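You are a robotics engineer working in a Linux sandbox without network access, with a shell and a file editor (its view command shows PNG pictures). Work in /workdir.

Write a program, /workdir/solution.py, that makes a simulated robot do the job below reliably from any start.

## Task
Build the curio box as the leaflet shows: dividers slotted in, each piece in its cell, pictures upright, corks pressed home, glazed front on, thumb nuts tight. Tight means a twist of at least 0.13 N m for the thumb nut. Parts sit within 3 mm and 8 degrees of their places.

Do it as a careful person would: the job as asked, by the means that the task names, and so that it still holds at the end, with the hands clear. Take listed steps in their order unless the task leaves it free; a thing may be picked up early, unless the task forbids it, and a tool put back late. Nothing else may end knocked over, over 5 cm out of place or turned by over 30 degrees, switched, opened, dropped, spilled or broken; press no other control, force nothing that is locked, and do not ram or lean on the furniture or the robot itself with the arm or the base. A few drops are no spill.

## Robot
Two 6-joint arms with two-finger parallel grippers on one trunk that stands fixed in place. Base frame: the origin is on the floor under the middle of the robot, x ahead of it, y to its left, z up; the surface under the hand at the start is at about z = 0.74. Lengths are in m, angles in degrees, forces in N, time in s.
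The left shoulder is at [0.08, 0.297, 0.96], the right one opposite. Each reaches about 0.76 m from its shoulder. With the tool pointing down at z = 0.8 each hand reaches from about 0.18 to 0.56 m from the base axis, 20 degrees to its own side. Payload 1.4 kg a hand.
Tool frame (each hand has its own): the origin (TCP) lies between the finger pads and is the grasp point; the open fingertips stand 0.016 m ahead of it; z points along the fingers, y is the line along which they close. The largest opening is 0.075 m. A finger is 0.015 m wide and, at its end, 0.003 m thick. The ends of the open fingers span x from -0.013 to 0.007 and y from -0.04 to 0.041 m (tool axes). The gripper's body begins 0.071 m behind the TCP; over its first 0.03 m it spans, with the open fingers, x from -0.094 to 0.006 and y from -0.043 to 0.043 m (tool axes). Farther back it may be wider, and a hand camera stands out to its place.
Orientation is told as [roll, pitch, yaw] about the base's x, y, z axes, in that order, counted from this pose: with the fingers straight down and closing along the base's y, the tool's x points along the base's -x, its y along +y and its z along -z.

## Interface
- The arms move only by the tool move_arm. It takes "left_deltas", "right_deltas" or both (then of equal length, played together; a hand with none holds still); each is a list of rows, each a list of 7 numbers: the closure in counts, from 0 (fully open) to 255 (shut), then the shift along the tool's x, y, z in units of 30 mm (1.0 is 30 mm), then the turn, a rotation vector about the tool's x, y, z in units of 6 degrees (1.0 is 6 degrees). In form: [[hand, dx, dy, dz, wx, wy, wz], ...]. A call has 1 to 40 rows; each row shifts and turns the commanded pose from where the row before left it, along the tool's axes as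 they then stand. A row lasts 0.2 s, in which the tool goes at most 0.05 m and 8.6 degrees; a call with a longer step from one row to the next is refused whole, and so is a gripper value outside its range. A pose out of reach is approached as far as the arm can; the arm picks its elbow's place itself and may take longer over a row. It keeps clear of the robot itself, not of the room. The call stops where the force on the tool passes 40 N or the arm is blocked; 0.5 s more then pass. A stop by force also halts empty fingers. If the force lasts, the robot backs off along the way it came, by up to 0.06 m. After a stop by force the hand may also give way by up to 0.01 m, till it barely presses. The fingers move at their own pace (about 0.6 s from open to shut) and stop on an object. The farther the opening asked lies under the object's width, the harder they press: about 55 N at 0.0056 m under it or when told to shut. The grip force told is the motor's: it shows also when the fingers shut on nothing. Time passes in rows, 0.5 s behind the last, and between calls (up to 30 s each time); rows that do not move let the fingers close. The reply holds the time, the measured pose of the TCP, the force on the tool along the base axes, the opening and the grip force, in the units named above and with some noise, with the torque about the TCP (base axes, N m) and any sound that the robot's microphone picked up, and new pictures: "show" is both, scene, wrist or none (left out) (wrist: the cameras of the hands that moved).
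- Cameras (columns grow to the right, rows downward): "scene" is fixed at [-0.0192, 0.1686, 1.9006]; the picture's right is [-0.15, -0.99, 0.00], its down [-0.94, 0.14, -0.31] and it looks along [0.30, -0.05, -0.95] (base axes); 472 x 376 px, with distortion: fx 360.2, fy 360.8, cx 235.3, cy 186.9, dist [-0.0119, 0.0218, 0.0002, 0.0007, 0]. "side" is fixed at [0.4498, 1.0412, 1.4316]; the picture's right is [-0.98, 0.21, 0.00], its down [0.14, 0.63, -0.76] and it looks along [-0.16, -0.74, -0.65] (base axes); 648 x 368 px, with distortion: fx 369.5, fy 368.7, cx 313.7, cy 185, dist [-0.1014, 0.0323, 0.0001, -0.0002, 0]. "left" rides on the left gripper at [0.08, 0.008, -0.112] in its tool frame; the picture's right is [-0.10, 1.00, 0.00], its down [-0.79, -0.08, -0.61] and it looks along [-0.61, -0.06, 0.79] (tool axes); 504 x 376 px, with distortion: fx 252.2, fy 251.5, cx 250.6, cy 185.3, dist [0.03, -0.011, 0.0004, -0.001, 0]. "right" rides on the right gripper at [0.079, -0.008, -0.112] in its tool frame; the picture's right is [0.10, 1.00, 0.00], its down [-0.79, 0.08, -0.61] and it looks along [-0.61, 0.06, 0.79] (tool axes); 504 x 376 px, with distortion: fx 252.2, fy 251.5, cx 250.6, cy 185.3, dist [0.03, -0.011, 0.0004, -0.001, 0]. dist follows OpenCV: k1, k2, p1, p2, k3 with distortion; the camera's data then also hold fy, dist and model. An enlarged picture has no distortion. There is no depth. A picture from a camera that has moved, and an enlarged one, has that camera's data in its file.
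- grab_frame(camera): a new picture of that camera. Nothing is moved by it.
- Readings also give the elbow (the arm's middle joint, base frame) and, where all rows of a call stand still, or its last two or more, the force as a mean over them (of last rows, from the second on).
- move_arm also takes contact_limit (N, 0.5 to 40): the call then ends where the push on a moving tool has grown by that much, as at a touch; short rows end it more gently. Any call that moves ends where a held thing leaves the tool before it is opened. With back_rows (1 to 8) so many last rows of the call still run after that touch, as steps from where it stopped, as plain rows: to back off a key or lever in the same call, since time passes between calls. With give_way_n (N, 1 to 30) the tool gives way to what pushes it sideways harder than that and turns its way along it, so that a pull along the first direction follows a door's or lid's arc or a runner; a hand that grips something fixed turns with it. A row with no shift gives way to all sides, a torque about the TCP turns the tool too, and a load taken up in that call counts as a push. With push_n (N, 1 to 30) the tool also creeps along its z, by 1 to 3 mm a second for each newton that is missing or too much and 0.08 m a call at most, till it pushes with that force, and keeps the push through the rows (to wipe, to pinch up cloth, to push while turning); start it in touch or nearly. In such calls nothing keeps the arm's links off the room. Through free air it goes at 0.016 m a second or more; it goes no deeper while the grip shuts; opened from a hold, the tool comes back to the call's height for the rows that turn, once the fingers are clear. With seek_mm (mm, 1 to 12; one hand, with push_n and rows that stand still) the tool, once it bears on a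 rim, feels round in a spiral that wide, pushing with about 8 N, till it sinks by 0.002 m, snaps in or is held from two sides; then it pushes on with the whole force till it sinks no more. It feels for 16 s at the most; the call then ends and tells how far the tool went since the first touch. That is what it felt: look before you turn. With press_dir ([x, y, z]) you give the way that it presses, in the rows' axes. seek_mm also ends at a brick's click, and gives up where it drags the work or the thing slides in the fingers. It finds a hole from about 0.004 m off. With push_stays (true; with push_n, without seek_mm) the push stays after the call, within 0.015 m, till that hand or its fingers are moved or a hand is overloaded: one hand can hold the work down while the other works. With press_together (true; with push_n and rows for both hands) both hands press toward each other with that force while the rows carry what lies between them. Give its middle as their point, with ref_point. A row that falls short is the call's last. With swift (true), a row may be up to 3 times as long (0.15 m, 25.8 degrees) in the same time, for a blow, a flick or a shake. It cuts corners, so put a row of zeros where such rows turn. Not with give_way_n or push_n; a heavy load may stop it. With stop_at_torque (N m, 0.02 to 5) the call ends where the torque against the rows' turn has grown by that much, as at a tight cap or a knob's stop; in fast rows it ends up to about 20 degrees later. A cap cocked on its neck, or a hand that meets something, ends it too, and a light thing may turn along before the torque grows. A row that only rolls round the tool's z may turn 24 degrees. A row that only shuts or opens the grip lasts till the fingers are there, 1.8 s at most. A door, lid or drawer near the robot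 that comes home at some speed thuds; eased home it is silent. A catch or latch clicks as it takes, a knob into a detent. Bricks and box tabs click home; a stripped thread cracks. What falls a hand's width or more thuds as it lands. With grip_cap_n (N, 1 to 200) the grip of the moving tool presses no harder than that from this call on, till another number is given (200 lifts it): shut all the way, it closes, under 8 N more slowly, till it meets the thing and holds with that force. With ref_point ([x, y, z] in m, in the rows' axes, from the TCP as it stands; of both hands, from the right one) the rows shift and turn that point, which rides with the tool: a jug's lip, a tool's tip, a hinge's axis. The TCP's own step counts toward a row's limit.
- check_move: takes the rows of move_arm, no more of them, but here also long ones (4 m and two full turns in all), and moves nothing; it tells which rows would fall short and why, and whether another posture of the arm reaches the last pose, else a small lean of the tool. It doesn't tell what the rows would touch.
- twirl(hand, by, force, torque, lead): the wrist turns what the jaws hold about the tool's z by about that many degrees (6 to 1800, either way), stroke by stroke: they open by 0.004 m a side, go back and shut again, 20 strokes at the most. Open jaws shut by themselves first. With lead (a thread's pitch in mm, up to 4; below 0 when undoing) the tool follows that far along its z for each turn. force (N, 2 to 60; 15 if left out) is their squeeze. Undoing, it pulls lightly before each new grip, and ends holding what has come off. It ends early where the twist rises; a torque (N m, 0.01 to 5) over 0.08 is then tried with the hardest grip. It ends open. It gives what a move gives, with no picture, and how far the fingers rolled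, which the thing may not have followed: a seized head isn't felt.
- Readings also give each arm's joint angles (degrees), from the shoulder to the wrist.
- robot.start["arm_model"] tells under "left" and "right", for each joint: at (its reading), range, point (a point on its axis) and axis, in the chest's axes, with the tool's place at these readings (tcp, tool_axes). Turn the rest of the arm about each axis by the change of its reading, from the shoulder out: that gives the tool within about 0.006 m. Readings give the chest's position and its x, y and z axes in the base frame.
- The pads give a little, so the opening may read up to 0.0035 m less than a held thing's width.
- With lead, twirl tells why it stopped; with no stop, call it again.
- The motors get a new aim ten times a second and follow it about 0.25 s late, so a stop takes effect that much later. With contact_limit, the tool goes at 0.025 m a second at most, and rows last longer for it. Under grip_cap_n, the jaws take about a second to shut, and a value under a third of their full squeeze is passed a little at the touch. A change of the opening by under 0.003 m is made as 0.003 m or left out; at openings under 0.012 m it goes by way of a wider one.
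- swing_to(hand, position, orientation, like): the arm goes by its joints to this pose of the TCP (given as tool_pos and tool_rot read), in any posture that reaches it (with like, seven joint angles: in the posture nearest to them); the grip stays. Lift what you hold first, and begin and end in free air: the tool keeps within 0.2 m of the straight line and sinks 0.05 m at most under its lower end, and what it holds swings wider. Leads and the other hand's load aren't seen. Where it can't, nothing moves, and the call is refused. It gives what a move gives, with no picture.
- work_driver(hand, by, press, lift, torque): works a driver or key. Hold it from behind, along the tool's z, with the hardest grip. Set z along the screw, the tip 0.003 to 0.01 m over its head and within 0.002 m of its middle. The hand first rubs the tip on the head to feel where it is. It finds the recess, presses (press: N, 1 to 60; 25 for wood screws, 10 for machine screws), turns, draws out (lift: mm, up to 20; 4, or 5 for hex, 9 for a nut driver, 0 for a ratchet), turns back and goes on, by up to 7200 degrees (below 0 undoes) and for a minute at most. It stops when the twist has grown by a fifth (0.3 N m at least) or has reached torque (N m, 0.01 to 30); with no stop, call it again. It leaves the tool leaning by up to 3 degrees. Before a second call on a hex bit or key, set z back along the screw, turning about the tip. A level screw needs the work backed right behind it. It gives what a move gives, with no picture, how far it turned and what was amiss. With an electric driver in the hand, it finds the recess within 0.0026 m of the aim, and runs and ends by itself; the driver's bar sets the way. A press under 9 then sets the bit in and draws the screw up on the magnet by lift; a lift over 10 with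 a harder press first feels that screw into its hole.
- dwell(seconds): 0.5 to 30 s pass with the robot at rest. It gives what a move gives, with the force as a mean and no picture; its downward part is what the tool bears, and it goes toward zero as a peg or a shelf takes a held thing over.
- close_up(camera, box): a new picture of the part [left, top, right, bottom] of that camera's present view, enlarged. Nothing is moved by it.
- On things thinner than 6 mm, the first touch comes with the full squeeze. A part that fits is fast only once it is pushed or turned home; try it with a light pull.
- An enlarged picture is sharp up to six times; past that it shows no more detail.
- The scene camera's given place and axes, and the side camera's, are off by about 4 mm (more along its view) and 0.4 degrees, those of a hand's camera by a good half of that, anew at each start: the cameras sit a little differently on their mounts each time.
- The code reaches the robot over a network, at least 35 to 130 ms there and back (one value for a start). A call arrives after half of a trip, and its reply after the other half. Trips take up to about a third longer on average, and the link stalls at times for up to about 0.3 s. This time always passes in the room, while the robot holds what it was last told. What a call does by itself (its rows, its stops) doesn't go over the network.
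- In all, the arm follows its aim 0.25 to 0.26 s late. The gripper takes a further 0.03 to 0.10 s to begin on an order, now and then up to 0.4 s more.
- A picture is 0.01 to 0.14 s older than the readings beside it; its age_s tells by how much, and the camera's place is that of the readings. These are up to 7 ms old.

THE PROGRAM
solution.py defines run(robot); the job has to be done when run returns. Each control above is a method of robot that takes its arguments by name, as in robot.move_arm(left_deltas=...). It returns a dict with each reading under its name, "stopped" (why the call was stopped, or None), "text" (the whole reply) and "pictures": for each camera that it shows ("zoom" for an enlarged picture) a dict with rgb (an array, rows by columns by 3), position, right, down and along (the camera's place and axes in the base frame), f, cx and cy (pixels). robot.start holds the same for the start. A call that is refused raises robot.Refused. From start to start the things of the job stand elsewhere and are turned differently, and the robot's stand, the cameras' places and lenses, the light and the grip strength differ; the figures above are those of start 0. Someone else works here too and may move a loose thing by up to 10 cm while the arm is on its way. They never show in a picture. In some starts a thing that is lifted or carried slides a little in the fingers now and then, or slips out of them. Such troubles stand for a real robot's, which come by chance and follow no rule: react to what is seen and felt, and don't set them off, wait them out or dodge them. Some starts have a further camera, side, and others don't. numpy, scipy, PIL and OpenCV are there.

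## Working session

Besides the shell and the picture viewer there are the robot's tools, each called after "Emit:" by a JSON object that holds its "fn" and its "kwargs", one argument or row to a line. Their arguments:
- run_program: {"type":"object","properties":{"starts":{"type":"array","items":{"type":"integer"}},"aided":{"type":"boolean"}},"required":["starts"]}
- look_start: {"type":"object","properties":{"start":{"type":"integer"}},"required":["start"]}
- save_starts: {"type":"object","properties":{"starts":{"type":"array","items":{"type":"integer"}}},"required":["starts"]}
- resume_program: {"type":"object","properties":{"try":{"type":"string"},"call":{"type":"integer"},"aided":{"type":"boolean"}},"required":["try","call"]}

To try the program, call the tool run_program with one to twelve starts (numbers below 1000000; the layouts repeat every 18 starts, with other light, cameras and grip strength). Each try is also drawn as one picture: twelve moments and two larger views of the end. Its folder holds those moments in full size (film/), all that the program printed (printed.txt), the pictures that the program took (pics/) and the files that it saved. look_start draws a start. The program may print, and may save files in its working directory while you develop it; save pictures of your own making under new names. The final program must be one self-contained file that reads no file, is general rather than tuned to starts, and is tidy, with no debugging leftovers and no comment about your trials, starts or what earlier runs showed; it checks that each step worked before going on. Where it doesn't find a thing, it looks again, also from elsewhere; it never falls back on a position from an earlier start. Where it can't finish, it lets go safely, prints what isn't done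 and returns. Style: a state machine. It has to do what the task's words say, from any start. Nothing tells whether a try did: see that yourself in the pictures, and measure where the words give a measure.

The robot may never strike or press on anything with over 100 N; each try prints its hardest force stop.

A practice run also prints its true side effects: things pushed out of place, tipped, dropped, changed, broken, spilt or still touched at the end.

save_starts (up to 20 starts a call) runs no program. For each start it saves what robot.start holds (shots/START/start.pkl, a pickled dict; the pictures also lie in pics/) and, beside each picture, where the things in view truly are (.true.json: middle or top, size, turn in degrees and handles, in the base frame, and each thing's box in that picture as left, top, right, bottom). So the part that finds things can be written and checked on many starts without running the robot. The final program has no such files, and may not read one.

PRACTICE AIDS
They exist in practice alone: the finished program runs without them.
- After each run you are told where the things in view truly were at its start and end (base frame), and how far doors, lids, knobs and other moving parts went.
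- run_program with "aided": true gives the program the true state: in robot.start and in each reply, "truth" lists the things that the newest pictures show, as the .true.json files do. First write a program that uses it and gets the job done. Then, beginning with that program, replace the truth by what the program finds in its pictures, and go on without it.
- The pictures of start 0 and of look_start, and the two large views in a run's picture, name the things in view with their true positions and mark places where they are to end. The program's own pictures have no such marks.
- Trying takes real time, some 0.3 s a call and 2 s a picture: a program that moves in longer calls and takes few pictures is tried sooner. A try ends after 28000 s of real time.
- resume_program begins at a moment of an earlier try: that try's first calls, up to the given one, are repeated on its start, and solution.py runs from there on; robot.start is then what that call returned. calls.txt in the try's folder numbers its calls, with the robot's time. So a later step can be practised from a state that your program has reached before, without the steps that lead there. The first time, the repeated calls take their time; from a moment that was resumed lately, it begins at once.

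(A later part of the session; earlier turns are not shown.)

```bash
cd /workdir; ls; ls src exp dev runs; wc -l src/* exp/*; cat dev/build.sh
```

```text
__pycache__
dev
exp
mont.py
pics
runs
shots
solution.py
src
start0
v
dev:
__pycache__
ak.py
base.py
build.sh
casem.py
kin.py
kin_obs.pkl
lib.py
obs11.pkl
plot.py
sheet.py
t1.py
t10.py
t11.py
t12.py
t13.py
t14.py
t15.py
t16.py
t17.py
t18.py
t19.py
t2.py
t20.py
t21.py
t3.py
t4.py
t5.py
t6.py
t7.py
t8.py
t9.py
tools.py
vis.py

exp:
common.py
e1.py
e2.py
e3.py
e4.py

runs:
002_start9
003_start11
004_start11
005_start10
005_start4
005_start9
006_start9
007_start5
008_start5
009_start11
009_start13
010_start11
011_start10
012_start4
013_start4

src:
p1_geometry.py
p2_vision.py
p3_models.py
p4_arm.py
p5_space.py
p6_parts.py
  174 src/p1_geometry.py
  279 src/p2_vision.py
   92 src/p3_models.py
  170 src/p4_arm.py
   84 src/p5_space.py
   73 src/p6_parts.py
   81 exp/common.py
   11 exp/e1.py
   24 exp/e2.py
   19 exp/e3.py
   25 exp/e4.py
 1032 total
#!/bin/bash
cd /workdir; cat src/p*.py > dev/lib.py
cat dev/lib.py "$@" > solution.py
python3 -m py_compile solution.py
```

```bash
cd /workdir; cat src/p1_geometry.py src/p2_vision.py
```

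```text
"""Builds the curio box: dividers, jars, corks, reels, picture blocks, glazed front, thumb nuts.

The hand cameras are fitted to a model of the case, which gives the arms' true poses. Each part is
found, gripped, measured in the fingers, brought over its place, felt in and checked. The job runs
as a state machine (class Job). Lengths are in metres and angles in radians unless named otherwise.
"""
import functools
import itertools

import cv2
import numpy as np
from scipy.spatial import ConvexHull
from scipy.spatial.transform import Rotation

cv2.setNumThreads(1)

MM = 1e-3
DEG = np.pi / 180
TABLE_Z = 0.74
UP = np.array([0.0, 0.0, 1.0])


# ---------------------------------------------------------------------------------------------
# Poses (4 x 4 matrices)

def rot(vector):
    return cv2.Rodrigues(np.asarray(vector, float))[0]


def rotvec(R):
    return Rotation.from_matrix(R).as_rotvec()


def rot_x(a):
    return np.array([[1, 0, 0], [0, np.cos(a), -np.sin(a)], [0, np.sin(a), np.cos(a)]])


def rot_y(a):
    return np.array([[np.cos(a), 0, np.sin(a)], [0, 1, 0], [-np.sin(a), 0, np.cos(a)]])


def rot_z(a):
    return np.array([[np.cos(a), -np.sin(a), 0], [np.sin(a), np.cos(a), 0], [0, 0, 1]])


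def frame(R=None, p=(0, 0, 0)):
    T = np.eye(4)
    T[:3, 3] = p
    if R is not None:
        T[:3, :3] = R
    return T


def at(x=0.0, y=0.0, z=0.0, yaw=0.0):
    return frame(rot_z(yaw), (x, y, z))


def on_table(x, y, yaw=0.0):
    return at(x, y, TABLE_Z, yaw)


def inv(T):
    return frame(T[:3, :3].T, -T[:3, :3].T @ T[:3, 3])


def apply(T, points):
    return np.asarray(points, float) @ T[:3, :3].T + T[:3, 3]


def shifted(T, offset):
    return frame(T[:3, :3], T[:3, 3] + offset)


def raised(T, height):
    return shifted(T, UP * height)


def twist(six):
    return frame(rot(six[3:]), six[:3])


def untwist(T):
    return np.r_[T[:3, 3], rotvec(T[:3, :3])]


def blend(A, B, share):
    turn = rot(rotvec(A[:3, :3].T @ B[:3, :3]) * share)
    return frame(A[:3, :3] @ turn, A[:3, 3] + (B[:3, 3] - A[:3, 3]) * share)


def yaw_of(T):
    return np.arctan2(T[1, 0] - T[0, 1], T[0, 0] + T[1, 1])


def tilt_of(T):
    return np.arccos(np.clip(T[2, 2], -1, 1))


def wrap(angle, period=2 * np.pi):
    return (angle + period / 2) % period - period / 2


def norm(v):
    return np.linalg.norm(v, axis=-1)


def unit(v):
    return v / np.maximum(norm(v), 1e-12)[..., None]


def gap_xy(A, B):
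    return norm(A[:2, 3] - B[:2, 3])


# ---------------------------------------------------------------------------------------------
# Arm kinematics. Joints: azimuth, shoulder, elbow, wrist pitch, wrist yaw, roll.

SIDES = ("left", "right")
SHOULDER = {"left": np.array([0.06, 0.3, 0.96]), "right": np.array([0.06, -0.3, 0.96])}
LINKS = np.array([[0.02, 0, 0], [0, 0, 0.264], [0.245, 0, 0.06], [0.074, 0, 0]])
WRIST_TO_TCP = np.array([0.044, 0, 0.1663])
FLANGE = np.array([[0.0, 0, 1], [0, 1, 0], [-1, 0, 0]])
DOWN = np.diag([-1.0, 1, -1])
JOINT_LOW = np.array([-140, -88, 14, -88, -88, -118]) * DEG
JOINT_HIGH = np.array([140, 118, 175, 88, 88, 118]) * DEG


def pointing(yaw, lean, bank=0.0):
    """Tool axes: fingers down, leant toward the heading `yaw`, banked along the closing line."""
    return rot_z(yaw) @ rot_x(bank) @ rot_y(-lean) @ DOWN


def forward(side, q):
    """The TCP's pose and the places of the joints."""
    R = rot_z(q[0])
    places = [SHOULDER[side]]
    for link, pitch in zip(LINKS, (0, q[1], q[2] - np.pi / 2, q[3])):
        R = R @ rot_y(pitch)
        places.append(places[-1] + R @ link)
    R = R @ rot_z(-q[4]) @ rot_x(q[5]) @ FLANGE
    return frame(R, places[-1] + R @ WRIST_TO_TCP), np.array(places)


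def inverse(side, T):
    """Joint angles for a TCP pose; beyond the reach, the elbow's angle falls under its limit."""
    wrist = apply(T, -WRIST_TO_TCP) - SHOULDER[side]
    azimuth = np.arctan2(wrist[1], wrist[0])
    M = rot_z(-azimuth) @ T[:3, :3] @ FLANGE.T
    swing, pitch = -np.arcsin(np.clip(M[1, 0], -1, 1)), np.arctan2(-M[2, 0], M[0, 0])
    rest = (rot_y(pitch) @ rot_z(-swing)).T @ M
    out = np.hypot(wrist[0], wrist[1]) - LINKS[0, 0] - LINKS[3, 0] * np.cos(pitch)
    high = wrist[2] + LINKS[3, 0] * np.sin(pitch)
    upper, fore, span = LINKS[1, 2], norm(LINKS[2]), np.hypot(out, high)
    inner = np.arccos(np.clip((upper**2 + span**2 - fore**2) / (2 * upper * span), -1, 1))
    bend = np.arccos(np.clip((span**2 - upper**2 - fore**2) / (2 * upper * fore), -1, 1))
    shoulder = np.pi / 2 - np.arctan2(high, out) - inner
    elbow = bend + np.arctan2(LINKS[2, 2], LINKS[2, 0]) - 5 * max(span - upper - fore, 0)
    return np.array([azimuth, shoulder, elbow, pitch - shoulder - elbow + np.pi / 2, swing,
                     np.arctan2(rest[2, 1], rest[1, 1])])


def slack(q):
    """How far the nearest joint is from its limit (the elbow counts less, as it nears its end fast)."""
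    room = np.minimum(q - JOINT_LOW, JOINT_HIGH - q)
    room[2] = (room[2] - 6 * DEG) * 0.5
    return room.min()


def gravity_torques(side, q):
    tool, places = forward(side, q)
    centres = np.vstack([(places[1:4] + places[2:5]) / 2, places[4], places[4] + 0.075 * tool[:3, 2]])
    weights = 9.81 * np.array([1.47, 0.98, 0.47, 0.4, 0.65])
    outward = rot_z(q[0])[:, 0]
    return np.array([weights[i:] @ ((centres[i:] - places[i + 1]) @ outward) for i in range(3)])


# ---------------------------------------------------------------------------------------------
# Solids, pictures and the fitting of models to edges

UNKNOWN = (np.nan,) * 3


class Box:
    """An upright box with the colours of its top and its sides; `step` spaces its edge points."""

    def __init__(self, low, high, top, side, step=6 * MM):
        self.low, self.high = np.minimum(low, high) * MM, np.maximum(low, high) * MM
        self.top, self.side, self.step = top, side, step
        self.outline = None

    def hit(self, origin, rays):
        a, b = (self.low - origin) / rays, (self.high - origin) / rays
        near = np.minimum(a, b)
        depth = near.max(1)
        return np.where((depth < np.maximum(a, b).min(1)) & (depth > 0), depth, np.inf), near.argmax(1) == 2

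    def edges(self, eye):
        if self.outline is None:
            points, ways = [np.zeros((0, 3))], [np.zeros((0, 3))]
            for k in range(3):
                i, j = (k + 1) % 3, (k + 2) % 3
                count = int(round((self.high[k] - self.low[k]) / self.step))
                for a, b in itertools.product((self.low, self.high), repeat=2) if count > 1 else ():
                    line = np.empty((count, 3))
                    line[:, k] = self.low[k] + (self.high[k] - self.low[k]) * (np.arange(count) + 0.5) / count
                    line[:, i], line[:, j] = a[i], b[j]
                    points.append(line)
                    ways.append(np.tile(np.eye(3)[k], (count, 1)))
            self.outline = np.vstack(points), np.vstack(ways)
        return self.outline

    def corners(self):
        return np.array(list(itertools.product(*zip(self.low, self.high))))


class Round:
    """An upright cylinder, tube (with `bore`) or cone (with `foot`, its lower radius)."""

    def __init__(self, x, y, radius, z0, z1, top, side, bore=0.0, foot=None, count=24):
        self.centre = np.array([x, y]) * MM
        self.radius, self.z0, self.z1, self.bore = radius * MM, z0 * MM, z1 * MM, bore * MM
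        self.foot = self.radius if foot is None else foot * MM
        self.top, self.side, self.count = top, side, count

    def hit(self, origin, rays):
        e = origin[:2] - self.centre
        a, b, c = (rays[:, :2] ** 2).sum(1), rays[:, :2] @ e, e @ e
        depth, on_top = np.full(len(rays), np.inf), np.zeros(len(rays), bool)
        for z, radius in ((self.z1, self.radius), (self.z0, self.foot)):
            t = (z - origin[2]) / rays[:, 2]
            square = a * t * t + 2 * b * t + c
            depth = np.where((t > 0) & (square < radius**2) & (square >= self.bore**2), np.minimum(t, depth), depth)
        cap = depth
        taper = (self.radius - self.foot) / (self.z1 - self.z0)
        walls = [(self.foot + taper * (origin[2] - self.z0), taper * rays[:, 2], -1)]
        for r, grow, sign in walls + [(self.bore, 0.0, 1)] * bool(self.bore):
            A, B = a - grow**2, b - r * grow
            root = B * B - A * (c - r * r)
            t = (sign * np.sqrt(np.abs(root)) - B) / A
            z = origin[2] + t * rays[:, 2]
            depth = np.where((root > 0) & (t > 0) & (z > self.z0) & (z < self.z1), np.minimum(t, depth), depth)
        return depth, depth == cap

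    def edges(self, eye):
        angle = np.arange(self.count) * 2 * np.pi / max(self.count, 1)
        out = np.c_[np.cos(angle), np.sin(angle), 0 * angle]
        rims = [(self.radius, self.z1)] + [(self.bore, self.z1)] * bool(self.bore)
        if self.z1 - self.z0 > 0.8 * MM:
            rims += [(self.foot, self.z0)] + [(self.bore, self.z0)] * bool(self.bore)
        points = [out * r + [*self.centre, z] for r, z in rims]
        ways = [np.cross(UP, out)] * len(rims)
        if self.z1 - self.z0 > 7 * MM and self.count:
            e = eye[:2] - self.centre
            spread = np.arccos(min(1.0, self.radius / norm(e)))
            share = (np.arange(8)[:, None] + 0.5) / 8
            for a in np.arctan2(e[1], e[0]) + np.array([spread, -spread]):
                low, high = (np.array([*(self.centre + r * np.array([np.cos(a), np.sin(a)])), z])
                             for r, z in ((self.foot, self.z0), (self.radius, self.z1)))
                points.append(low + share * (high - low))
                ways.append(np.tile(unit(high - low), (8, 1)))
        return np.vstack(points), np.vstack(ways)

    def corners(self):
        return np.array([[*(self.centre + r * np.array([np.cos(a), np.sin(a)])), z]
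                         for r, z in ((self.foot, self.z0), (self.radius, self.z1))
                         for a in np.arange(16) * np.pi / 8])


class Hull:
    """A convex body with eight corners, in the order of a box's."""

    def __init__(self, corners, colour=UNKNOWN, step=3 * MM):
        self.points = np.array(corners, float) * MM
        planes = np.unique(ConvexHull(self.points).equations.round(6), axis=0)
        self.normals, self.offsets = planes[:, :3], planes[:, 3]
        self.top = self.side = colour
        self.step = step

    def hit(self, origin, rays):
        toward = rays @ self.normals.T
        t = -(self.normals @ origin + self.offsets) / np.where(toward == 0, 1e-12, toward)
        enter, leave = np.where(toward < 0, t, 0).max(1), np.where(toward < 0, np.inf, t).min(1)
        return np.where(enter < leave, enter, np.inf), np.zeros(len(rays), bool)

    def edges(self, eye=None):
        points, ways = [], []
        for a, b in (self.points[[i, i | bit]] for i in range(8) for bit in (1, 2, 4) if not i & bit):
            count = int(norm(b - a) / self.step) + 1
            points.append(a + (b - a) * (np.arange(count)[:, None] + 0.5) / count)
            ways.append(np.tile(unit(b - a), (count, 1)))
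        return np.vstack(points), np.vstack(ways)

    def corners(self):
        return self.points


class Picture:
    """An undistorted picture with its camera's pose."""

    def __init__(self, data):
        self.rgb = data["rgb"]
        self.focal = np.array([data["f"], data.get("fy", data["f"])], float)
        self.centre = np.array([data["cx"], data["cy"]], float)
        u, _, v = np.linalg.svd(np.array([data["right"], data["down"], data["along"]], float).T)
        self.pose = self.told = frame(u @ v, data["position"])
        self.size = np.array(self.rgb.shape[1::-1])
        if data.get("dist") is not None:
            K = np.array([[self.focal[0], 0, self.centre[0]], [0, self.focal[1], self.centre[1]], [0, 0, 1]])
            self.rgb = cv2.undistort(self.rgb, K, np.array(data["dist"], float))
        self.smooth = cv2.GaussianBlur(self.rgb.astype(np.float32), (0, 0), 0.7)

    def local(self, points):
        return (points - self.pose[:3, 3]) @ self.pose[:3, :3]

    def pixels(self, points):
        X = self.local(points)
        return X[..., :2] / np.maximum(X[..., 2:], 1e-3) * self.focal + self.centre

    def rays(self, pixels):
        flat = (pixels - self.centre) / self.focal
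        return np.concatenate([flat, np.ones_like(flat[..., :1])], -1) @ self.pose[:3, :3].T

    def inside(self, pixels, border=4):
        return ((pixels > border) & (pixels < self.size - 1 - border)).all(-1)

    def sample(self, pixels, image=None):
        pixels = pixels.astype(np.float32)
        return cv2.remap(self.smooth if image is None else image, pixels[..., 0], pixels[..., 1],
                         cv2.INTER_LINEAR, borderMode=cv2.BORDER_REPLICATE)


def cast(bodies, origin, rays):
    """Colour, depth and body number that each ray meets first. A body is (pose, solids)."""
    depth, colour = np.full(len(rays), np.inf), np.full((len(rays), 3), np.nan)
    which = np.full(len(rays), -1)
    with np.errstate(divide="ignore", invalid="ignore"):
        for number, (pose, solids) in enumerate(bodies):
            start, ways = apply(inv(pose), origin), rays @ pose[:3, :3]
            for solid in solids:
                t, on_top = solid.hit(start, ways)
                nearer = t < depth
                if nearer.any():
                    depth[nearer], which[nearer] = t[nearer], number
                    colour[nearer] = np.where(on_top[nearer, None], solid.top, solid.side)
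    return colour, depth, which


class Edges:
    """The edge points of a model that a picture should show, each with the change of colour across it."""

    def __init__(self, picture, pose, solids, scenery):
        eye = picture.pose[:3, 3]
        outlines = [solid.edges(apply(inv(pose), eye)) for solid in solids]
        points, ways = (np.vstack(part) for part in zip(*outlines))
        world = apply(pose, points)
        pixels, depth = picture.pixels(world), picture.local(world)[:, 2]
        along = unit(picture.pixels(world + 1e-4 * ways @ pose[:3, :3].T) - pixels)
        index = np.flatnonzero((depth > 0.02) & picture.inside(pixels))
        normals, pixels = np.c_[-along[index, 1], along[index, 0]], pixels[index]
        probes = np.vstack([pixels + k * normals for k in (1.5, -1.5, 0.1, -0.1)])
        colour, seen, _ = cast([(pose, solids)] + scenery, eye, picture.rays(probes))
        colour, seen = colour.reshape(4, -1, 3), seen.reshape(4, -1)
        change = colour[0] - colour[1]
        keep = ((norm(change) > 45) & (seen[2:].min(0) > depth[index] - 1.5 * MM)
                & (norm(colour[:2] - colour[2:]).sum(0) < 1))
        self.picture, self.index, self.points, self.normals = picture, index[keep], points[index[keep]], normals[keep]
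        self.change, self.contrast = unit(change[keep]), norm(change[keep])

    def strength(self, gradient, pick=slice(None)):
        """How strongly colour gradients (..., point, 3) run the expected way."""
        return np.maximum((gradient * self.change[pick]).sum(-1), 0) ** 3 / ((gradient**2).sum(-1) + 1e-3)

    def best_shift(self, pose, reach):
        """The shift in pixels, up to `reach`, that lays most points on fitting edges."""
        step = max(2.0, reach / 18)
        image = cv2.GaussianBlur(self.picture.smooth, (0, 0), step * 0.6)
        pick = slice(None, None, 1 + len(self.points) // 250)
        grid = np.array(list(itertools.product(np.arange(-reach, reach + 0.1, step), repeat=2)))
        grid = grid[norm(grid) <= reach]
        pixels = self.picture.pixels(apply(pose, self.points[pick]))[None] + grid[:, None]
        half = self.normals[pick] * 0.5
        gradient = self.picture.sample(pixels + half, image) - self.picture.sample(pixels - half, image)
        score = np.tanh(self.strength(gradient, pick) * step**0.5 / (self.contrast[pick] * 0.12)).mean(1)
        return grid[np.argmax(score * (1 - 0.1 * (norm(grid) / reach) ** 2))]

    def measure(self, pose, reach):
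        """Finds each point's edge within `reach` pixels along its normal."""
        pixels = self.picture.pixels(apply(pose, self.points))
        offsets = np.arange(-reach - 1, reach + 1.01, 0.5)
        line = pixels[None] + offsets[:, None, None] * self.normals
        aside = self.normals[:, ::-1] * [1, -1]
        profile = sum(self.picture.sample(line + k * aside) for k in (-1, 0, 1)) / 3
        power, offsets = self.strength(profile[2:] - profile[:-2]), offsets[1:-1]
        peaks = power[1:-1] * (power[1:-1] >= power[:-2]) * (power[1:-1] > power[2:])
        liking = np.minimum(peaks, 0.3 * self.contrast) * np.exp(-0.5 * (offsets[1:-1, None] / reach) ** 2)
        j, i = liking.argmax(0), np.arange(len(pixels))
        a, b, c = power[j, i], power[j + 1, i], power[j + 2, i]
        fine = np.clip(0.25 * (a - c) / np.minimum(a - 2 * b + c, -1e-6), -0.5, 0.5)
        self.found = pixels + (offsets[j + 1] + fine)[:, None] * self.normals
        self.weight = np.clip(peaks[j, i] / (0.15 * self.contrast), 0, 1) * (peaks[j, i] > 4)

    def linearise(self, pose, axes):
        """Distances to the found edges, and their change with a twist in the frame `axes`."""
        picture, world = self.picture, apply(pose, self.points)
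        X, scaled = picture.local(world), self.normals * picture.focal
        slope = np.c_[scaled, -(scaled * X[:, :2]).sum(1) / X[:, 2]] / X[:, 2:]
        slope = slope @ picture.pose[:3, :3].T @ axes[:3, :3]
        miss = ((self.found - picture.pixels(world)) * self.normals).sum(1)
        return miss, np.c_[slope, np.cross(apply(inv(axes), world), slope)]


class Fit:
    """Fits a model's pose to pictures. `sigma` tells how far it may shift and turn in the frame `axes`."""

    def __init__(self, pictures, pose, solids, scenery, sigma, axes=None, reach=0, rounds=(6, 4, 3, 2, 2)):
        self.pose, self.score, self.count, self.information = pose, 0.0, 0, np.zeros((6, 6))
        self.views = []
        self.axes = axes = pose if axes is None else axes
        prior = np.diag(np.asarray(sigma, float) ** -2)
        moved = np.zeros(6)
        if reach:
            moved = self.first_guess(Edges(pictures[0], pose, solids, scenery), axes, prior, reach)
        for number, width in enumerate(rounds):
            self.pose = axes @ twist(moved) @ inv(axes) @ pose
            if number in (0, 2):
                views = (Edges(picture, self.pose, solids, scenery) for picture in pictures)
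                self.views = [view for view in views if len(view.points)]
                if sum(len(view.points) for view in self.views) < 10:
                    return
            for view in self.views:
                view.measure(self.pose, width)
            sure = np.concatenate([view.weight for view in self.views])
            for step in range(4):
                miss, slope = (np.concatenate(part) for part in
                               zip(*(view.linearise(self.pose, axes @ twist(moved)) for view in self.views)))
                weight = sure / (1 + (miss / (0.3 * width / (1 + 0.5 * step) + 0.2)) ** 2) ** 2
                self.information = slope.T @ (slope * weight[:, None])
                change = np.linalg.solve(self.information + prior, slope.T @ (weight * miss) - prior @ moved)
                moved = untwist(twist(moved) @ twist(change))
                self.pose = axes @ twist(moved) @ inv(axes) @ pose
        self.count = len(miss)
        self.score = np.mean((sure > 0.3) & (np.abs(miss) < 1.2))

    def first_guess(self, view, axes, prior, reach):
        if len(view.points) < 10:
            return np.zeros(6)
        view.found = view.picture.pixels(apply(self.pose, view.points)) + view.best_shift(self.pose, reach)
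        moved = np.zeros(6)
        for _ in range(3):
            miss, slope = view.linearise(axes @ twist(moved) @ inv(axes) @ self.pose, axes @ twist(moved))
            change = np.linalg.solve(slope.T @ slope + 10 * prior, slope.T @ miss - 10 * prior @ moved)
            moved = untwist(twist(moved) @ twist(change))
        return moved
```

```bash
cd /workdir; cat src/p3_models.py src/p4_arm.py
```

```text
# ---------------------------------------------------------------------------------------------
# Models, in millimetres, each with its origin under its middle

MAT, DARK, SHADE, PAPER = (150, 178, 150), (65, 62, 70), (28, 27, 30), (205, 190, 160)
BRASS, WOOD, FINGER = (215, 165, 45), (215, 165, 105), (58, 58, 60)
PIGMENT = {"blue": (60, 100, 190), "red": (185, 60, 55), "green": (70, 160, 60)}
THREAD = {"red": (160, 45, 50), "black": (55, 52, 58)}
PAINT = {"watch": (225, 225, 225), "bee": (240, 205, 75), "fish": (235, 150, 70)}
CELLS = {"blue jar": (-96, 32), "bee block": (-32, 32), "red reel": (32, 32), "green jar": (96, 32),
         "watch block": (-96, -32), "red jar": (-32, -32), "fish block": (32, -32), "black reel": (96, -32)}
STUDS = [(-131, -67), (131, 67), (131, -67), (-131, 67)]
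FLOOR, RIM, STUD_TOP = 5.2, 41.0, 57.5


def dim(colour, share=0.55):
    return tuple(share * np.array(colour))


def slab(x, y, z0, z1, top, side, middle=(0, 0), step=6 * MM):
    return Box((middle[0] - x / 2, middle[1] - y / 2, z0), (middle[0] + x / 2, middle[1] + y / 2, z1), top, side, step)


def fence(outer, inner, z0, z1, top, side, middle=(0, 0)):
    bars = []
    for sign in (-1, 1):
        x, y = np.add(middle, sign * np.add(outer, inner) / 4)
        bars += [slab(outer[0], (outer[1] - inner[1]) / 2, z0, z1, top, side, (middle[0], y)),
                 slab((outer[0] - inner[0]) / 2, outer[1], z0, z1, top, side, (x, middle[1]))]
    return bars


def case_model():
    solids = [slab(253, 125, 0, FLOOR, PAPER, SHADE)] + fence((271, 143), (253, 125), 0, RIM, DARK, SHADE)
    solids += [Round(x, y, 2.5, RIM, STUD_TOP - 2.5, BRASS, dim(BRASS, 0.9), count=8) for x, y in STUDS]
    for name, (x, y) in CELLS.items():
        variety, kind = name.split()
        if kind == "jar":
            solids += [Round(x, y, 18, FLOOR, 10, PIGMENT[variety], dim(PIGMENT[variety]), bore=14.6)]
        elif kind == "reel":
            solids += [Round(x, y, 17.7, FLOOR, FLOOR + 0.3, THREAD[variety], THREAD[variety]),
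                       Round(x, y, 3.45, FLOOR, 26.5, (215, 175, 130), (130, 95, 60), count=8)]
        else:
            solids += fence((38.2, 48.2), (31.2, 41.2), FLOOR, 10, (190, 145, 105), (50, 35, 20), (x, y))
    return solids


@functools.lru_cache(maxsize=None)
def finger_models(width_mm, colour=UNKNOWN, margin=0.0):
    """Both fingers in the tool frame. A section gives z, the near and the far edge's x and the thickness."""
    sections = [(16.3, 5.5, -6, 0.5), (14.3, 7, -7.7, 2), (6, 7, -15.2, 3.6), (-4, 7, -22.4, 5.2), (-14, 7, -29, 7.4),
                (-26, 7, -36.2, 12.5), (-40, 7, -59, 18.3), (-56, 7, -80, 25), (-70, 7, -80, 25)]
    return [Hull([(x, sign * (width_mm / 2 + 0.5 + y), z + margin) for z, near, far, thick in pair
                  for x in (near + margin, far - margin) for y in (-margin, thick + margin)], colour, 2 * MM)
            for sign in (-1, 1) for pair in zip(sections, sections[1:])]


def jar_model(colour):
    return [Round(0, 0, 12, 1.8, 15, colour, dim(colour, 0.75), count=40)]


def reel_model(thread):
    pale = (220, 175, 130)
    return [Round(0, 0, 12.7, 27, 30, pale, dim(pale, 0.7), count=40), Round(0, 0, 3.9, 30, 30.05, SHADE, SHADE),
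            Round(0, 0, 12, 3, 27, SHADE, dim(thread, 0.65), count=40),
            Round(0, 0, 12.7, 0, 3, pale, dim(pale, 0.7), count=40)]


def divider_model(length, top, side):
    return [slab(length, 3, 0, 35, top, side, step=3 * MM)]


def block_hull(xs, ys, zs, step=12 * MM):
    return Hull(list(itertools.product(xs, ys, zs)), step=step)


PALM = block_hull((-97, 9), (-48, 48), (-101, -64))
WRIST = block_hull((-90, -10), (-35, 35), (-200, -101))
CAMERA = block_hull((68, 106), (-24, 24), (-142, -102), step=8 * MM)
CASE = case_model()
RACK = [slab(305, 96, 0, 14, (235, 185, 130), (170, 125, 75), (0, -34), 5 * MM)]
LONG_DIVIDER = divider_model(258, (70, 170, 170), (30, 110, 110))
SHORT_DIVIDER = divider_model(130, (250, 240, 210), (190, 175, 145))
JAR_BULK = [Round(0, 0, 14, 0, 18, UNKNOWN, UNKNOWN), Round(0, 0, 11.5, 18, 23, UNKNOWN, UNKNOWN)]
CORK = [Round(0, 0, 11.5, 0, 16, (210, 160, 105), (150, 110, 70), foot=9.5, count=40)]
NUT = [Round(0, 0, 10, 0, 10, BRASS, dim(BRASS, 0.65), count=40), Round(0, 0, 2.5, 10, 10.05, (60, 35, 10), SHADE)]
FRONT = (fence((285, 157), (250, 123), 0, 6, DARK, dim(DARK, 0.8)) + [slab(14, 123, 0, 6, DARK, dim(DARK, 0.8))]
         + [Round(0, 0, 10, 15, 26, BRASS, dim(BRASS, 0.7), count=32), Round(0, 0, 5, 6, 15, BRASS, dim(BRASS), count=0)]
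         + [Round(x, y, 3.2, 6, 6.05, (10, 10, 10), SHADE, count=12) for x, y in STUDS])
TABLE = (on_table(0, 0), [Box((-500, -1500, -30), (1500, 1500, 0), MAT, MAT)])
LEAFLET = [Hull([(x, y, z) for y in (-210, 210) for x, z in ((0, 0), (152, 264), (160, 0), (155, 264))], (240, 240, 240), 8 * MM)]


# ---------------------------------------------------------------------------------------------
# Calibration and arm motion

class Calibration:
    """A Kalman filter for what the readings get wrong, and for the place of the case.

    Per arm it holds the joints' offsets and sag, the shift and tilt of the base and the camera's seat.
    """
    PART = {"left": slice(0, 20), "right": slice(20, 40)}

    def __init__(self):
        mean = np.r_[np.zeros(6), np.array([0.03, 0.03, 0.45]) * DEG, np.zeros(11)]
        spread = np.r_[np.array([0.8, 0.6, 0.6, 3, 1.2, 3, 0.02, 0.05, 0.2]) * DEG, np.array([8, 4, 4]) * MM,
                       np.full(2, 0.7 * DEG), np.full(3, 2.2 * MM), np.full(3, 0.2 * DEG)]
        self.state = np.r_[mean, mean, 0, 0, 0]
        self.covariance = np.diag(np.r_[spread, spread, 0, 0, 0] ** 2)
        self.mounts = {}

    def own(self, side, state=None):
        return (self.state if state is None else state)[self.PART[side]]

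    def base(self, side, state=None):
        return frame(None, SHOULDER[side]) @ twist(np.r_[self.own(side, state)[9:14], 0]) @ frame(None, -SHOULDER[side])

    def tool(self, side, q, state=None):
        own = self.own(side, state)
        angles = q + own[:6]
        angles[1:4] += own[6:9] * gravity_torques(side, q)
        return self.base(side, state) @ forward(side, angles)[0]

    def camera(self, side, q, state=None):
        return self.tool(side, q, state) @ self.mounts[side] @ twist(self.own(side, state)[14:])

    def case(self, state=None):
        return on_table(*(self.state if state is None else state)[40:])

    def angles(self, side, pose):
        """The joint readings at which the tool truly has this pose."""
        own, q = self.own(side), inverse(side, inv(self.base(side)) @ pose)
        q[1:4] -= own[6:9] * gravity_torques(side, q)
        return q - own[:6]

    def loosen_case(self, shift, pose=None):
        if pose is not None:
            self.state[40:] = *pose[:2, 3], yaw_of(pose)
        self.covariance[40:, 40:] += np.diag([shift, shift, shift / 0.15]) ** 2

    def update(self, side, q, fit, body, noise):
        """Takes in the fit of a body whose pose `body(state)` gives; returns how surprising it was."""
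        camera, axes, expected = self.camera(side, q), fit.axes, inv(body(self.state))

        def apparent(state):
            return untwist(inv(axes) @ camera @ inv(self.camera(side, q, state)) @ body(state) @ expected @ axes)

        seen = untwist(inv(axes) @ fit.pose @ expected @ axes)
        noise = np.linalg.inv(fit.information * 0.3 + 1e-3 * np.eye(6)) + np.diag(noise) ** 2
        used = np.r_[np.arange(40)[self.PART[side]], 40:43]
        state, H = self.state.copy(), np.zeros((6, 43))
        for _ in range(2):
            here = apparent(state)
            H[:, used] = np.array([apparent(state + 1e-5 * step) - here for step in np.eye(43)[used]]).T / 1e-5
            spread = H @ self.covariance @ H.T + noise
            gain = self.covariance @ H.T @ np.linalg.inv(spread)
            miss = seen - here + H @ (state - self.state)
            state = self.state + gain @ miss
        self.state, self.covariance = state, self.covariance - gain @ spread @ gain.T
        return np.sqrt(miss @ np.linalg.solve(spread, miss) / 6)


class Arm:
    """One arm, moved and read in true poses."""

    def __init__(self, robot, side, calibration):
        self.robot, self.side, self.calibration = robot, side, calibration
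        self.closure = 0.0
        self.take(robot.start)
        self.command = self.reading
        calibration.mounts[side] = inv(self.reading) @ Picture(robot.start["pictures"][side]).pose

    def take(self, reply):
        roll, pitch, yaw = np.array(reply[self.side + "_tool_rot"]) * DEG
        self.reading = frame(rot_z(yaw) @ rot_y(pitch) @ rot_x(roll) @ DOWN, reply[self.side + "_tool_pos"])
        self.q = inverse(self.side, self.reading)
        self.width = reply[self.side + "_width"]
        self.force = np.array(reply[self.side + "_ft_force"])
        self.torque = np.array(reply[self.side + "_wrist_torque"])
        self.reply = reply

    @property
    def pose(self):
        return self.calibration.tool(self.side, self.q)

    @property
    def camera(self):
        return self.calibration.camera(self.side, self.q)

    def angles(self, pose):
        return self.calibration.angles(self.side, pose)

    def as_read(self, pose):
        return forward(self.side, self.angles(pose))[0]

    def send(self, poses, pause=0, **options):
        """Commands these poses (as read), one a row. Tells whether the arm went through unstopped."""
        rows = []
        for pose in list(poses) + [None] * pause:
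            step = np.zeros(6) if pose is None else untwist(inv(self.command) @ pose)
            self.command = self.command if pose is None else pose
            rows.append([float(v) for v in (self.closure, *step[:3] / 0.03, *step[3:] / (6 * DEG))])
        for first in range(0, len(rows), 40):
            self.take(self.robot.move_arm(**{self.side + "_deltas": rows[first:first + 40]}, **options))
            if self.reply["stopped"]:
                self.command = self.reading
                return False
        return True

    def line(self, *targets, step=40 * MM, turn=7 * DEG, **options):
        """Goes straight through these true poses."""
        poses, last = [], self.command
        for target in map(self.as_read, targets):
            way = untwist(inv(last) @ target)
            count = int(max(norm(way[:3]) / step, norm(way[3:]) / turn)) + 1
            poses += [blend(last, target, (k + 1) / count) for k in range(count)]
            last = target
        return self.send(poses, **options)

    def swing(self, *waypoints, **options):
        """Goes by the joints through these joint readings."""
        poses, last = [], inverse(self.side, self.command)
        for q in waypoints:
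            coarse = [forward(self.side, last + (q - last) * share)[0] for share in np.linspace(0, 1, 11)]
            ways = np.array([untwist(inv(a) @ b) for a, b in zip(coarse, coarse[1:])])
            count = int(10 * max(norm(ways[:, :3]).max() / 0.045, norm(ways[:, 3:]).max() / (8 * DEG))) + 1
            poses += [forward(self.side, last + (q - last) * (k + 1) / count)[0] for k in range(count)]
            last = q
        return self.send(poses, **options)

    def nudge(self, target, gain=1.0, **options):
        """Moves the command by what the tool lacks of this true pose."""
        lack = untwist(inv(self.reading) @ self.as_read(target)) * gain
        count = int(max(norm(lack[:3]) / 0.01, norm(lack[3:]) / (4 * DEG))) + 1
        return self.send([self.command @ twist(lack * (k + 1) / count) for k in range(count)], **options)

    def settle(self, target, across=0.8 * MM, height=1.5 * MM, tries=5):
        for _ in range(tries):
            if gap_xy(self.pose, target) < across and abs(self.pose[2, 3] - target[2, 3]) < height:
                break
            self.nudge(target, 0.8)

    def jaws(self, width, **options):
        self.closure = float(np.clip(255 * (1 - width / 0.075), 0, 255))
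        return self.send([], pause=1, **options)

    def picture(self):
        picture = Picture(self.robot.grab_frame(camera=self.side)["pictures"][self.side])
        picture.pose = self.camera
        return picture


def close_up(robot, camera, whole, points, most=6.0):
    """An enlarged picture that holds these points, with its pose carried over from the whole picture."""
    pixels = np.clip(whole.pixels(points), 0, whole.size)
    half = whole.size / 2 * np.clip((np.ptp(pixels, axis=0) / whole.size).max(), 1 / most, 1)
    middle = np.clip((pixels.min(0) + pixels.max(0)) / 2, half, whole.size - half)
    box = [int(round(v)) for v in (*(middle - half), *(middle + half))]
    picture = Picture(robot.close_up(camera=camera, box=box)["pictures"]["zoom"])
    picture.pose = whole.pose @ inv(whole.told) @ picture.told
    return picture
```

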